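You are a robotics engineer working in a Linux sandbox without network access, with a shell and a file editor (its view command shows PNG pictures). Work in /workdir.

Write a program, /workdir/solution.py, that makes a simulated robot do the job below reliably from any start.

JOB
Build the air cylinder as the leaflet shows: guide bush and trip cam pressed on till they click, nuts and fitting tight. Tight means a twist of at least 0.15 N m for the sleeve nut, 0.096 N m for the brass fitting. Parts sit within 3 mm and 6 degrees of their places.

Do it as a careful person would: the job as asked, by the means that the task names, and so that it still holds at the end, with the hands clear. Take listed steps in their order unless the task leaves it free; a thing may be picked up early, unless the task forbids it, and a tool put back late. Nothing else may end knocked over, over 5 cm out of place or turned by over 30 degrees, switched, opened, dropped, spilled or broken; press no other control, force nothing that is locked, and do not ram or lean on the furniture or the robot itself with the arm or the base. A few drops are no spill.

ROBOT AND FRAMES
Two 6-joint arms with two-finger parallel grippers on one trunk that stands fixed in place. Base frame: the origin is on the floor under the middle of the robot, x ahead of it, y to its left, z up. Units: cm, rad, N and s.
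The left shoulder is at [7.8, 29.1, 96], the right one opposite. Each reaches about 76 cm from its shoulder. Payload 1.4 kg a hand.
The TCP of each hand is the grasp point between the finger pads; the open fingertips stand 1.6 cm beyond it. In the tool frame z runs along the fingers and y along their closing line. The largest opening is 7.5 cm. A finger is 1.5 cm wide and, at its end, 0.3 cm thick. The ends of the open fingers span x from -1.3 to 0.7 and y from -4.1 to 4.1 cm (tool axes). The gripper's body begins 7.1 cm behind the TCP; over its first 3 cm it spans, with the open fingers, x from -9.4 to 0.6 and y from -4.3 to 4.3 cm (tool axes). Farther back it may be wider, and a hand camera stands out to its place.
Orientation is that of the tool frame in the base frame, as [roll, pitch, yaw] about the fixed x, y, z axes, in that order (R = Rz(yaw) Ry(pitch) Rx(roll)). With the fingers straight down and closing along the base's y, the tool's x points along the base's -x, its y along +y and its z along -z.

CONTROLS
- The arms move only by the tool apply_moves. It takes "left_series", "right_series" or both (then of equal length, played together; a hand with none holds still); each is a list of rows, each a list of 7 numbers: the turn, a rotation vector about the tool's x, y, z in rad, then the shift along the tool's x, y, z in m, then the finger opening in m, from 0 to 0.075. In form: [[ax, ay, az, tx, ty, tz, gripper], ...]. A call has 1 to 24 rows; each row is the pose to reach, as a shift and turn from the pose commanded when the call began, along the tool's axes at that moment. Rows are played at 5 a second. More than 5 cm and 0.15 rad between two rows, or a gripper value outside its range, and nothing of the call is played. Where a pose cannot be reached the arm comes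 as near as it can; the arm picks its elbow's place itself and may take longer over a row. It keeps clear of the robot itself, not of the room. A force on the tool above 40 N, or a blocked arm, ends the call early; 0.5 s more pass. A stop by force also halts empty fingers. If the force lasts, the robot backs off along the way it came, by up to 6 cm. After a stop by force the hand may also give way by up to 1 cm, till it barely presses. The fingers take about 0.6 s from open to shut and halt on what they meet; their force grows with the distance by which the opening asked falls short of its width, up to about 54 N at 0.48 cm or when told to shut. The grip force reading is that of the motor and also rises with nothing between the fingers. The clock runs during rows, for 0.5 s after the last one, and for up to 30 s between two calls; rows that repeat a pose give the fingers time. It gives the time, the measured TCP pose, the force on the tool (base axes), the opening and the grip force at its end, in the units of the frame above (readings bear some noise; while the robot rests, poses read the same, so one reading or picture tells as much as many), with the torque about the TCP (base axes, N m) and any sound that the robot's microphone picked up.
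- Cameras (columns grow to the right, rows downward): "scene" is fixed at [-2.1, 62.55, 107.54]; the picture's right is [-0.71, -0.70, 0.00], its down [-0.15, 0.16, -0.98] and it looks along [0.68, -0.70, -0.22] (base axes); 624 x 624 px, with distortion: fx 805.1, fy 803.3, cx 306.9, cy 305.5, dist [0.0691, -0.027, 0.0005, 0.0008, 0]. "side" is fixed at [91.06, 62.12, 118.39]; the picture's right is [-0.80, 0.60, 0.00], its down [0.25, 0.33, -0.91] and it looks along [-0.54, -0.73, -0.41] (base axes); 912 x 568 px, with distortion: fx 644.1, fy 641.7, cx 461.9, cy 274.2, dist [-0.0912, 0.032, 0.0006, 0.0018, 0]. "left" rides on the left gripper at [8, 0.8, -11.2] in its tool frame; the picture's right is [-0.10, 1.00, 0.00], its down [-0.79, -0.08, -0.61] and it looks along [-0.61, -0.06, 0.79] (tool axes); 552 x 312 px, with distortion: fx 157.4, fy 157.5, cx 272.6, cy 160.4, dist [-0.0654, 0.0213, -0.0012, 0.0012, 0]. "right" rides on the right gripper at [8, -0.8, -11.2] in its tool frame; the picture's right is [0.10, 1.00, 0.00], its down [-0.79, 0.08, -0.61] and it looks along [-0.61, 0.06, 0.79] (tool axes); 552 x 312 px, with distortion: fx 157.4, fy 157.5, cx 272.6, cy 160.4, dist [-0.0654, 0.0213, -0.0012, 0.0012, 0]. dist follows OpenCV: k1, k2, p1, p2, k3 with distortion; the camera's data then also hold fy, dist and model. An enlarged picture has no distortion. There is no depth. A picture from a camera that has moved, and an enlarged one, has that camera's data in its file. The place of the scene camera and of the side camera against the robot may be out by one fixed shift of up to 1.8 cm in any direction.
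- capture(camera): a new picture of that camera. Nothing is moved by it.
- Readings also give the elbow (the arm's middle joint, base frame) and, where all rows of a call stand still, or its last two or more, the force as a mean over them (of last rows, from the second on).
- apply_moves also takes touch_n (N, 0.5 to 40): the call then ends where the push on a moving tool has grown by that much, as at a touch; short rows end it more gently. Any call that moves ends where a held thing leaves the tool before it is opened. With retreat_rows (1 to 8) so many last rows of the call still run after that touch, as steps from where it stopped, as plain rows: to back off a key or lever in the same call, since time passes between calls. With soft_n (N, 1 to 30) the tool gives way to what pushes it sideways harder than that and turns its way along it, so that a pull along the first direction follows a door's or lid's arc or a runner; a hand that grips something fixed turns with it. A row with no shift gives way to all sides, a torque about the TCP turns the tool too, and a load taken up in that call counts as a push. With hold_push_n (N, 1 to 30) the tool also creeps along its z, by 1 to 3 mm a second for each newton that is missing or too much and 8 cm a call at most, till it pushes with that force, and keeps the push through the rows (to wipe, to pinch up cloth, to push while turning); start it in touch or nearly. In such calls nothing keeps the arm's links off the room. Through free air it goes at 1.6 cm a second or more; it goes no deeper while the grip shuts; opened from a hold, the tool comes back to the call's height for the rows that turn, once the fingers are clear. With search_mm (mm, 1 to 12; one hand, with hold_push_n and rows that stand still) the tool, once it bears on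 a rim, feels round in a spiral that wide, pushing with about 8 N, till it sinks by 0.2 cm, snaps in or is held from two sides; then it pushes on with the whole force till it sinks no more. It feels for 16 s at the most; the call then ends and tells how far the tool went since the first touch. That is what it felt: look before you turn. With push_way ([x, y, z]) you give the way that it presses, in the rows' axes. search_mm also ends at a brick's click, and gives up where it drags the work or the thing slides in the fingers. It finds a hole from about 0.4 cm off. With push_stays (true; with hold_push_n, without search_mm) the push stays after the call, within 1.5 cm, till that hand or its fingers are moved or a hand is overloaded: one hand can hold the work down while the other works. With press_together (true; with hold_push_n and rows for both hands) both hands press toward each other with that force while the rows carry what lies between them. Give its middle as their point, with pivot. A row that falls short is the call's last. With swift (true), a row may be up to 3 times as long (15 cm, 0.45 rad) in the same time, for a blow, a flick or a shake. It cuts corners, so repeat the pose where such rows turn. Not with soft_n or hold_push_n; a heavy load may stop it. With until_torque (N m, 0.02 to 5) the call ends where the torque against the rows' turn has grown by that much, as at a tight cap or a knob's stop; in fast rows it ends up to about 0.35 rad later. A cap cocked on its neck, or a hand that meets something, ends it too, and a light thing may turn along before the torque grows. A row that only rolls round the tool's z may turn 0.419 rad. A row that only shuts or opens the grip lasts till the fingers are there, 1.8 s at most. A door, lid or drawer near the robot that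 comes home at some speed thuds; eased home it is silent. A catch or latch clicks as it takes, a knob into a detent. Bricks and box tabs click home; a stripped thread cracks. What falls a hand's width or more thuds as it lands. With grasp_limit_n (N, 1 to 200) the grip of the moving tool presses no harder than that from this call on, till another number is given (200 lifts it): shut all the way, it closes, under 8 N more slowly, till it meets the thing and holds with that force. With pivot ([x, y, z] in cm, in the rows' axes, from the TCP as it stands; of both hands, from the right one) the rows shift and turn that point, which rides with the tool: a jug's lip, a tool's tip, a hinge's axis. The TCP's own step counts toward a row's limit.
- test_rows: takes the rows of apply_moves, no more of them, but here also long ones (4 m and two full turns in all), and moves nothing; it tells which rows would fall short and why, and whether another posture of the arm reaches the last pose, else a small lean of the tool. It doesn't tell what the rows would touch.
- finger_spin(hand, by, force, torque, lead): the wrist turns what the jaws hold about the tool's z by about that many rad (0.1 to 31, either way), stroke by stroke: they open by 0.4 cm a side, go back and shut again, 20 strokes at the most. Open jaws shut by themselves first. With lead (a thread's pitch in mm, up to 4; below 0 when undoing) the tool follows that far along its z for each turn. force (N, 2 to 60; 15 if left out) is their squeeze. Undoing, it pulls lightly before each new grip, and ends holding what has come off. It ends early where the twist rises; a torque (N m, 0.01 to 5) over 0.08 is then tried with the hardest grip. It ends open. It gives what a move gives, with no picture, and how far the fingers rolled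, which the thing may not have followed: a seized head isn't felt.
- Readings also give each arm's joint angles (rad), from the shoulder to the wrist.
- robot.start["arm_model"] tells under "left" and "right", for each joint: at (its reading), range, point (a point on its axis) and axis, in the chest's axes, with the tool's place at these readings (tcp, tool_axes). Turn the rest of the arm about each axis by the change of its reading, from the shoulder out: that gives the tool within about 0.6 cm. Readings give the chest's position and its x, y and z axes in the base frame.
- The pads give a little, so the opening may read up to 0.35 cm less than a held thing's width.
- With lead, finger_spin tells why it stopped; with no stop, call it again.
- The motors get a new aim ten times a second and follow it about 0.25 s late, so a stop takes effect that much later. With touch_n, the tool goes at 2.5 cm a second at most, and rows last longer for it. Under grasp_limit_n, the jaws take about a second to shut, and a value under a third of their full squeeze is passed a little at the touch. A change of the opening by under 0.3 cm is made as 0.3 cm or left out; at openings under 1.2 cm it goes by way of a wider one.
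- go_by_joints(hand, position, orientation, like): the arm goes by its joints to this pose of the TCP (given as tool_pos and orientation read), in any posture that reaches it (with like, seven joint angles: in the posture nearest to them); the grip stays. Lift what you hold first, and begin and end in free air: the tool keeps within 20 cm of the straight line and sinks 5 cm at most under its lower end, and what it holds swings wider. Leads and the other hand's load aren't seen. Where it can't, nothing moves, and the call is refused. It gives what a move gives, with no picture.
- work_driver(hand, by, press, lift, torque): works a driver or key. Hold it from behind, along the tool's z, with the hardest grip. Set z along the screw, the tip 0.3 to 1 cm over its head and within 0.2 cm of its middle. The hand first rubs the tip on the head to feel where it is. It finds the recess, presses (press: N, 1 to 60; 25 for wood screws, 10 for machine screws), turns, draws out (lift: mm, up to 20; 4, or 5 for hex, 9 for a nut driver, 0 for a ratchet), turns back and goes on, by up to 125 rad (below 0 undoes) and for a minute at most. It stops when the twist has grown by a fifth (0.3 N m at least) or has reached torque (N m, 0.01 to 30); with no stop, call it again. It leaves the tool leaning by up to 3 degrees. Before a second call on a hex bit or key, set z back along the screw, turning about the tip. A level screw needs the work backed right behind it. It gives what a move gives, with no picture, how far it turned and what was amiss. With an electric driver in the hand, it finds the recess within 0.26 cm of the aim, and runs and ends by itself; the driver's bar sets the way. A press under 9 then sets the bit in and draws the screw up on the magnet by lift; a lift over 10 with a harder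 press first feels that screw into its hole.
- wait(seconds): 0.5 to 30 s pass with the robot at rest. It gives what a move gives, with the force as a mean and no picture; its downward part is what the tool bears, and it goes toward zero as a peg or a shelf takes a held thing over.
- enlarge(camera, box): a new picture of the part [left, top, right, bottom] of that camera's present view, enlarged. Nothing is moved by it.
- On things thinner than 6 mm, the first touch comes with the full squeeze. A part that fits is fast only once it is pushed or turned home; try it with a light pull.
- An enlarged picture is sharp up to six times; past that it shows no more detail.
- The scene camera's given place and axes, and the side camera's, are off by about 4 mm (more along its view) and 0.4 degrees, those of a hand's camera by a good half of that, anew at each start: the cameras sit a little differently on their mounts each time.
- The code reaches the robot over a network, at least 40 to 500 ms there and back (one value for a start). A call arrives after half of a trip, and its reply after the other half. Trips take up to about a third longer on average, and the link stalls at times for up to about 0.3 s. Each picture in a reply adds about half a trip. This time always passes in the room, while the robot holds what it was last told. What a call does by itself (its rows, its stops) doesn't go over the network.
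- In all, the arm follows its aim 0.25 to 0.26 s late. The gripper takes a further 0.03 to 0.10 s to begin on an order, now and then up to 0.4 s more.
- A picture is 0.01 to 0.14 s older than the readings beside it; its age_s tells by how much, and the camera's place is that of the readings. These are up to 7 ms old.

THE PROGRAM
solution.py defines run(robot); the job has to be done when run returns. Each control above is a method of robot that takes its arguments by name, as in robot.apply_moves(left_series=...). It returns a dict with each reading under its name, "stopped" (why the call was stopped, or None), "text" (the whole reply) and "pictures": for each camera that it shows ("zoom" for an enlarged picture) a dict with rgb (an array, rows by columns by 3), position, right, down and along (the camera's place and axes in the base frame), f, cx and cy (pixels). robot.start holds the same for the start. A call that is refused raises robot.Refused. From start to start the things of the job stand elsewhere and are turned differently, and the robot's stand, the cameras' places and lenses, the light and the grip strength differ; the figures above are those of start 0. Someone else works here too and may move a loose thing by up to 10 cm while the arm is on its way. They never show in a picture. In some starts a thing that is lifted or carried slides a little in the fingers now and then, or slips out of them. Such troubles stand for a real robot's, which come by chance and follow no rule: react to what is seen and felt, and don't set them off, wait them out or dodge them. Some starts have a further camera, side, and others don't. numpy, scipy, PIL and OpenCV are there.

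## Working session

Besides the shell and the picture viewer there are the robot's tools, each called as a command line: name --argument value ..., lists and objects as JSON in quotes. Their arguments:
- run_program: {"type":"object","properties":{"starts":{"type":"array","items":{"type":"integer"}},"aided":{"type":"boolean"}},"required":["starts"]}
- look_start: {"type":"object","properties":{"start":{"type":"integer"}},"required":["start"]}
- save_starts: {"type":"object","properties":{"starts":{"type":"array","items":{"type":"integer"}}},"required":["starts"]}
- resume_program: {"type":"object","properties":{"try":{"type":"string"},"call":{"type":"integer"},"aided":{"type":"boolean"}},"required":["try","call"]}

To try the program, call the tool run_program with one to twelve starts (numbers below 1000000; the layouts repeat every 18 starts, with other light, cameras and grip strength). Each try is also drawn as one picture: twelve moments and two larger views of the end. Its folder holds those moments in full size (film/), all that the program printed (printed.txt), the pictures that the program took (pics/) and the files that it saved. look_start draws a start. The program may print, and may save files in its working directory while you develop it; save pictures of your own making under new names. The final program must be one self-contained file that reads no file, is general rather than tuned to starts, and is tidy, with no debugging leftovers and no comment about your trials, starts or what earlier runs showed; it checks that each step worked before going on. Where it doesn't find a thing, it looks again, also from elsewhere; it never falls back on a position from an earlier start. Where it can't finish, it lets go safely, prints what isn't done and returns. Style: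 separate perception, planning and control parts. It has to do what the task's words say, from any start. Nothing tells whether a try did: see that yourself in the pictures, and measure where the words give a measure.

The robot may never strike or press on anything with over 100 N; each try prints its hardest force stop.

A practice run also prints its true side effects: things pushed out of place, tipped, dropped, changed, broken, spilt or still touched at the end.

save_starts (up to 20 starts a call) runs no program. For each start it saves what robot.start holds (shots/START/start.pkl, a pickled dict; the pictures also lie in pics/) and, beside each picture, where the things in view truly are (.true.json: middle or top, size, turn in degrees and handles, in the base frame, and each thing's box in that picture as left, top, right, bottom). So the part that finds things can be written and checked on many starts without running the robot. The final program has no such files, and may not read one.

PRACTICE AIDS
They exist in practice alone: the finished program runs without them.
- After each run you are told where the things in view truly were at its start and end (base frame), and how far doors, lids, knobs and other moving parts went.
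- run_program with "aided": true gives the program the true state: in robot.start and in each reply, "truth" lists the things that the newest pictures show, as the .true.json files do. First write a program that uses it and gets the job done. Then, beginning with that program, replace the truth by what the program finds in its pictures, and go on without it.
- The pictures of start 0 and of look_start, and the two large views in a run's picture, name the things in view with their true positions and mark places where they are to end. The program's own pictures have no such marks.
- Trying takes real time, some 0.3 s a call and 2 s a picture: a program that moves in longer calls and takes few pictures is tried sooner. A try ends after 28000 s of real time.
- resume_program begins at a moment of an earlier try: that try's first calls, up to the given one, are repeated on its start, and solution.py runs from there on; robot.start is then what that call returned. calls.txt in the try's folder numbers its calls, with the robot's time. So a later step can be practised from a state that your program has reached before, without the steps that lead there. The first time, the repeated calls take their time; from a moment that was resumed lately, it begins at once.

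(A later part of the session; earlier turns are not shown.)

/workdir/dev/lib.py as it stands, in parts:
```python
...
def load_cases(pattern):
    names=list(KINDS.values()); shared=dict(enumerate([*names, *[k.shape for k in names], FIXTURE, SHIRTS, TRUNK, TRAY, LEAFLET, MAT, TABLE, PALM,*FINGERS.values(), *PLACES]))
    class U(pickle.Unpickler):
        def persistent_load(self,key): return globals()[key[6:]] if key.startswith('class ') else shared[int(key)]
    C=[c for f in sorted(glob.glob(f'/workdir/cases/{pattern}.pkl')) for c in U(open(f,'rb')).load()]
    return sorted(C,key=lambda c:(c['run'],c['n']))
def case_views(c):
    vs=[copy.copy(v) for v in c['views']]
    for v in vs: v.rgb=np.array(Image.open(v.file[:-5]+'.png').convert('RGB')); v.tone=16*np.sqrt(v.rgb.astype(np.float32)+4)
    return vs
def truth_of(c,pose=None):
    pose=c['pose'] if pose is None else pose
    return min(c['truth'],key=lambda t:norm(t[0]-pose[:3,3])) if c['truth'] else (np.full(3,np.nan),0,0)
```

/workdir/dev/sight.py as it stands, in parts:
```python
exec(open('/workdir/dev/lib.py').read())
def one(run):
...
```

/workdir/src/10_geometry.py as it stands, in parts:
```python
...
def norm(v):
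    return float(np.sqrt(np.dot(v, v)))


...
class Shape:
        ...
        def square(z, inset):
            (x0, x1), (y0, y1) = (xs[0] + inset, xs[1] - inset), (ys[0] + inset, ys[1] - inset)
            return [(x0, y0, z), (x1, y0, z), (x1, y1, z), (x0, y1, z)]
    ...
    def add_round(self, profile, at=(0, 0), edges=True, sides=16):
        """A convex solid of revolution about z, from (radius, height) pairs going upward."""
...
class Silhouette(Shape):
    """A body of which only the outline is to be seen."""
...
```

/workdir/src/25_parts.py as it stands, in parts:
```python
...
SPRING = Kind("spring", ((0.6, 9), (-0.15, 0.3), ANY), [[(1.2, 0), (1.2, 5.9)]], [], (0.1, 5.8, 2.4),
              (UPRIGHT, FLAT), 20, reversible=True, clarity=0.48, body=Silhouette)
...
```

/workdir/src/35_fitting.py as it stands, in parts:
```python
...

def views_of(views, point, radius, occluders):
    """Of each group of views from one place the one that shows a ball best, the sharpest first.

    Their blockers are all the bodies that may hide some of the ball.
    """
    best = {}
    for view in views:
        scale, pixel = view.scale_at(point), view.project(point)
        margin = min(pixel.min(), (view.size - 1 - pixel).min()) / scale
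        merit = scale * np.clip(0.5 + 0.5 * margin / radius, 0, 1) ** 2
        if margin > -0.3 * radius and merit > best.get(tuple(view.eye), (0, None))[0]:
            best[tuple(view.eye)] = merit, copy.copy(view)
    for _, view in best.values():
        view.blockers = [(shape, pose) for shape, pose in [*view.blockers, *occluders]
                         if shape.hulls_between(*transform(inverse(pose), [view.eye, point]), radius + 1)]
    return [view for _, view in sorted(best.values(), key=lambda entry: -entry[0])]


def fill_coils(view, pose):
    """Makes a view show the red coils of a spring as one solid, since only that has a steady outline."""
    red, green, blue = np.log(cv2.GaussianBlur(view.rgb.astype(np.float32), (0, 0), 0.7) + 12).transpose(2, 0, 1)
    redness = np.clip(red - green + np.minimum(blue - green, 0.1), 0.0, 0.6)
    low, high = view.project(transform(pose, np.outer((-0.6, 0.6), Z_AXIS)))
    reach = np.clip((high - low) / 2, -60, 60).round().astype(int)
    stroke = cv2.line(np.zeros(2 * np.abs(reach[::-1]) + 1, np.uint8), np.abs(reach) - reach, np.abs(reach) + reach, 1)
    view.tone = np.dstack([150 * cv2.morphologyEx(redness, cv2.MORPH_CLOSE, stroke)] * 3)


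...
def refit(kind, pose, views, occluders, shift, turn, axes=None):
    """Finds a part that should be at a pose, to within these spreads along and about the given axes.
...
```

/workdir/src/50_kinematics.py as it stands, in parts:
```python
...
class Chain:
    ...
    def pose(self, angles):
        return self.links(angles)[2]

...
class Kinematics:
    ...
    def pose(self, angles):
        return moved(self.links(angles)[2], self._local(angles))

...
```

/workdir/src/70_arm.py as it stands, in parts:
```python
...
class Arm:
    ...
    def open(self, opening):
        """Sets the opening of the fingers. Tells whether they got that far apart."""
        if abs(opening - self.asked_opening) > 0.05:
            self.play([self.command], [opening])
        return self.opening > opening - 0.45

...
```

View /tmp/a.png

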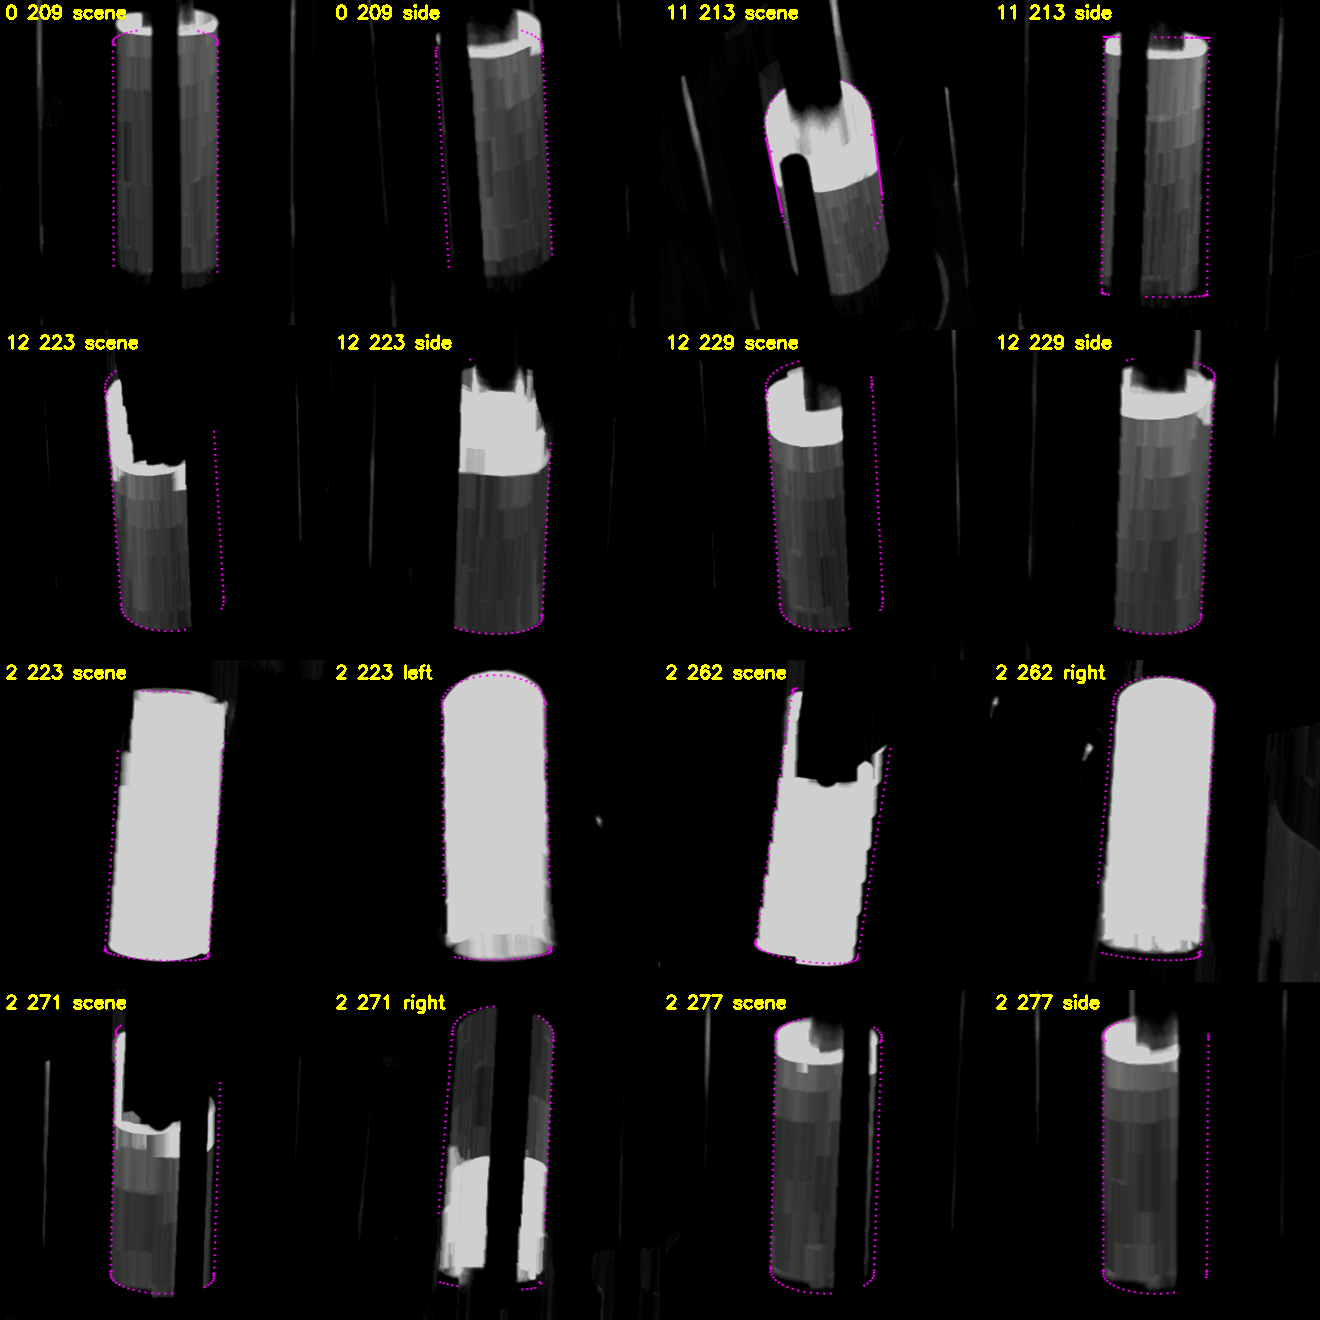

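```bash
cd /workdir && cat > /tmp/f5.py <<'E'
exec(open('/workdir/dev/lib.py').read())
C=[c for c in load_cases('fresh_*') if np.max(c['shift'])<0.5 and c['who'] in ('held','lying') and c['kind'] is SPRING]
C=[c for c in C if norm(c['pose'][:3,3]-truth_of(c)[0])<0.8]
src=open('/workdir/src/35_fitting.py').read()
def one(a):
    r,h,hi=a
    exec(src.replace('0.0, 0.6)','0.0, %f)'%hi).replace('[150 *','[%f *'%(90/hi)),globals())
    SPRING.shape=Silhouette().add_round([(r,-h/2),(r,h/2)]); E=[]; M=[]; T=[]
    for c in C:
        t=truth_of(c); f,m=refit(SPRING,c['pose'],case_views(c),c['occluders'],c['shift'],c['turn'],c.get('axes'))
        E.append(f.pose[:3,3]-t[0]); M.append(m); T.append(np.degrees(np.arccos(min(1,abs(f.pose[2,2]))))-t[1])
    E=np.array(E); ins=[c['who']=='lying' and c['pose'][2,3]>6 for c in C]
    return '%s merit %.2f min %.2f | xy %s | z mean %.2f sd %.2f | tilt %.1f | in place z %s'%(a,np.mean(M),min(M),np.percentile(np.linalg.norm(E[:,:2],axis=1),[50,80,100]).round(2),E[:,2].mean(),E[:,2].std(),np.sqrt(np.mean(np.square(T))),E[ins,2].round(2))
import multiprocessing as mp
with mp.Pool(2) as p:
    for x in p.imap(one,[(r,h,hi) for hi in (0.2,0.35) for r,h in ((1.14,5.8),(1.17,5.8),(1.17,5.9),(1.2,5.9))]): print(x,flush=True)
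E
export OMP_NUM_THREADS=1 OPENBLAS_NUM_THREADS=1; time python3 /tmp/f5.py
```

```text
(1.14, 5.8, 0.2) merit 0.94 min 0.64 | xy [0.05 0.12 0.27] | z mean 0.01 sd 0.06 | tilt 1.6 | in place z [ 0.01  0.01 -0.02 -0.02]
(1.17, 5.8, 0.2) merit 1.13 min 0.88 | xy [0.05 0.07 0.18] | z mean 0.01 sd 0.05 | tilt 1.0 | in place z [ 0.    0.01  0.   -0.02]
(1.17, 5.9, 0.2) merit 1.06 min 0.74 | xy [0.06 0.09 0.21] | z mean 0.02 sd 0.07 | tilt 2.3 | in place z [ 0.07  0.02  0.06 -0.06]
(1.2, 5.9, 0.2) merit 0.86 min 0.70 | xy [0.07 0.16 0.27] | z mean 0.01 sd 0.09 | tilt 2.7 | in place z [ 0.09 -0.07  0.08 -0.06]
(1.14, 5.8, 0.35) merit 1.00 min 0.73 | xy [0.04 0.08 0.22] | z mean 0.00 sd 0.05 | tilt 1.3 | in place z [-0.   -0.01 -0.02 -0.02]
(1.17, 5.8, 0.35) merit 1.17 min 0.80 | xy [0.04 0.07 0.12] | z mean 0.01 sd 0.05 | tilt 0.9 | in place z [-0.01 -0.01  0.   -0.03]
(1.17, 5.9, 0.35) merit 1.08 min 0.80 | xy [0.05 0.09 0.21] | z mean 0.02 sd 0.07 | tilt 2.1 | in place z [ 0.07 -0.07  0.06 -0.09]
(1.2, 5.9, 0.35) merit 0.81 min 0.62 | xy [0.07 0.12 0.37] | z mean 0.02 sd 0.09 | tilt 3.2 | in place z [ 0.09 -0.04  0.08 -0.08]
real	1m16.824s
user	2m2.312s
sys	0m7.405s
```

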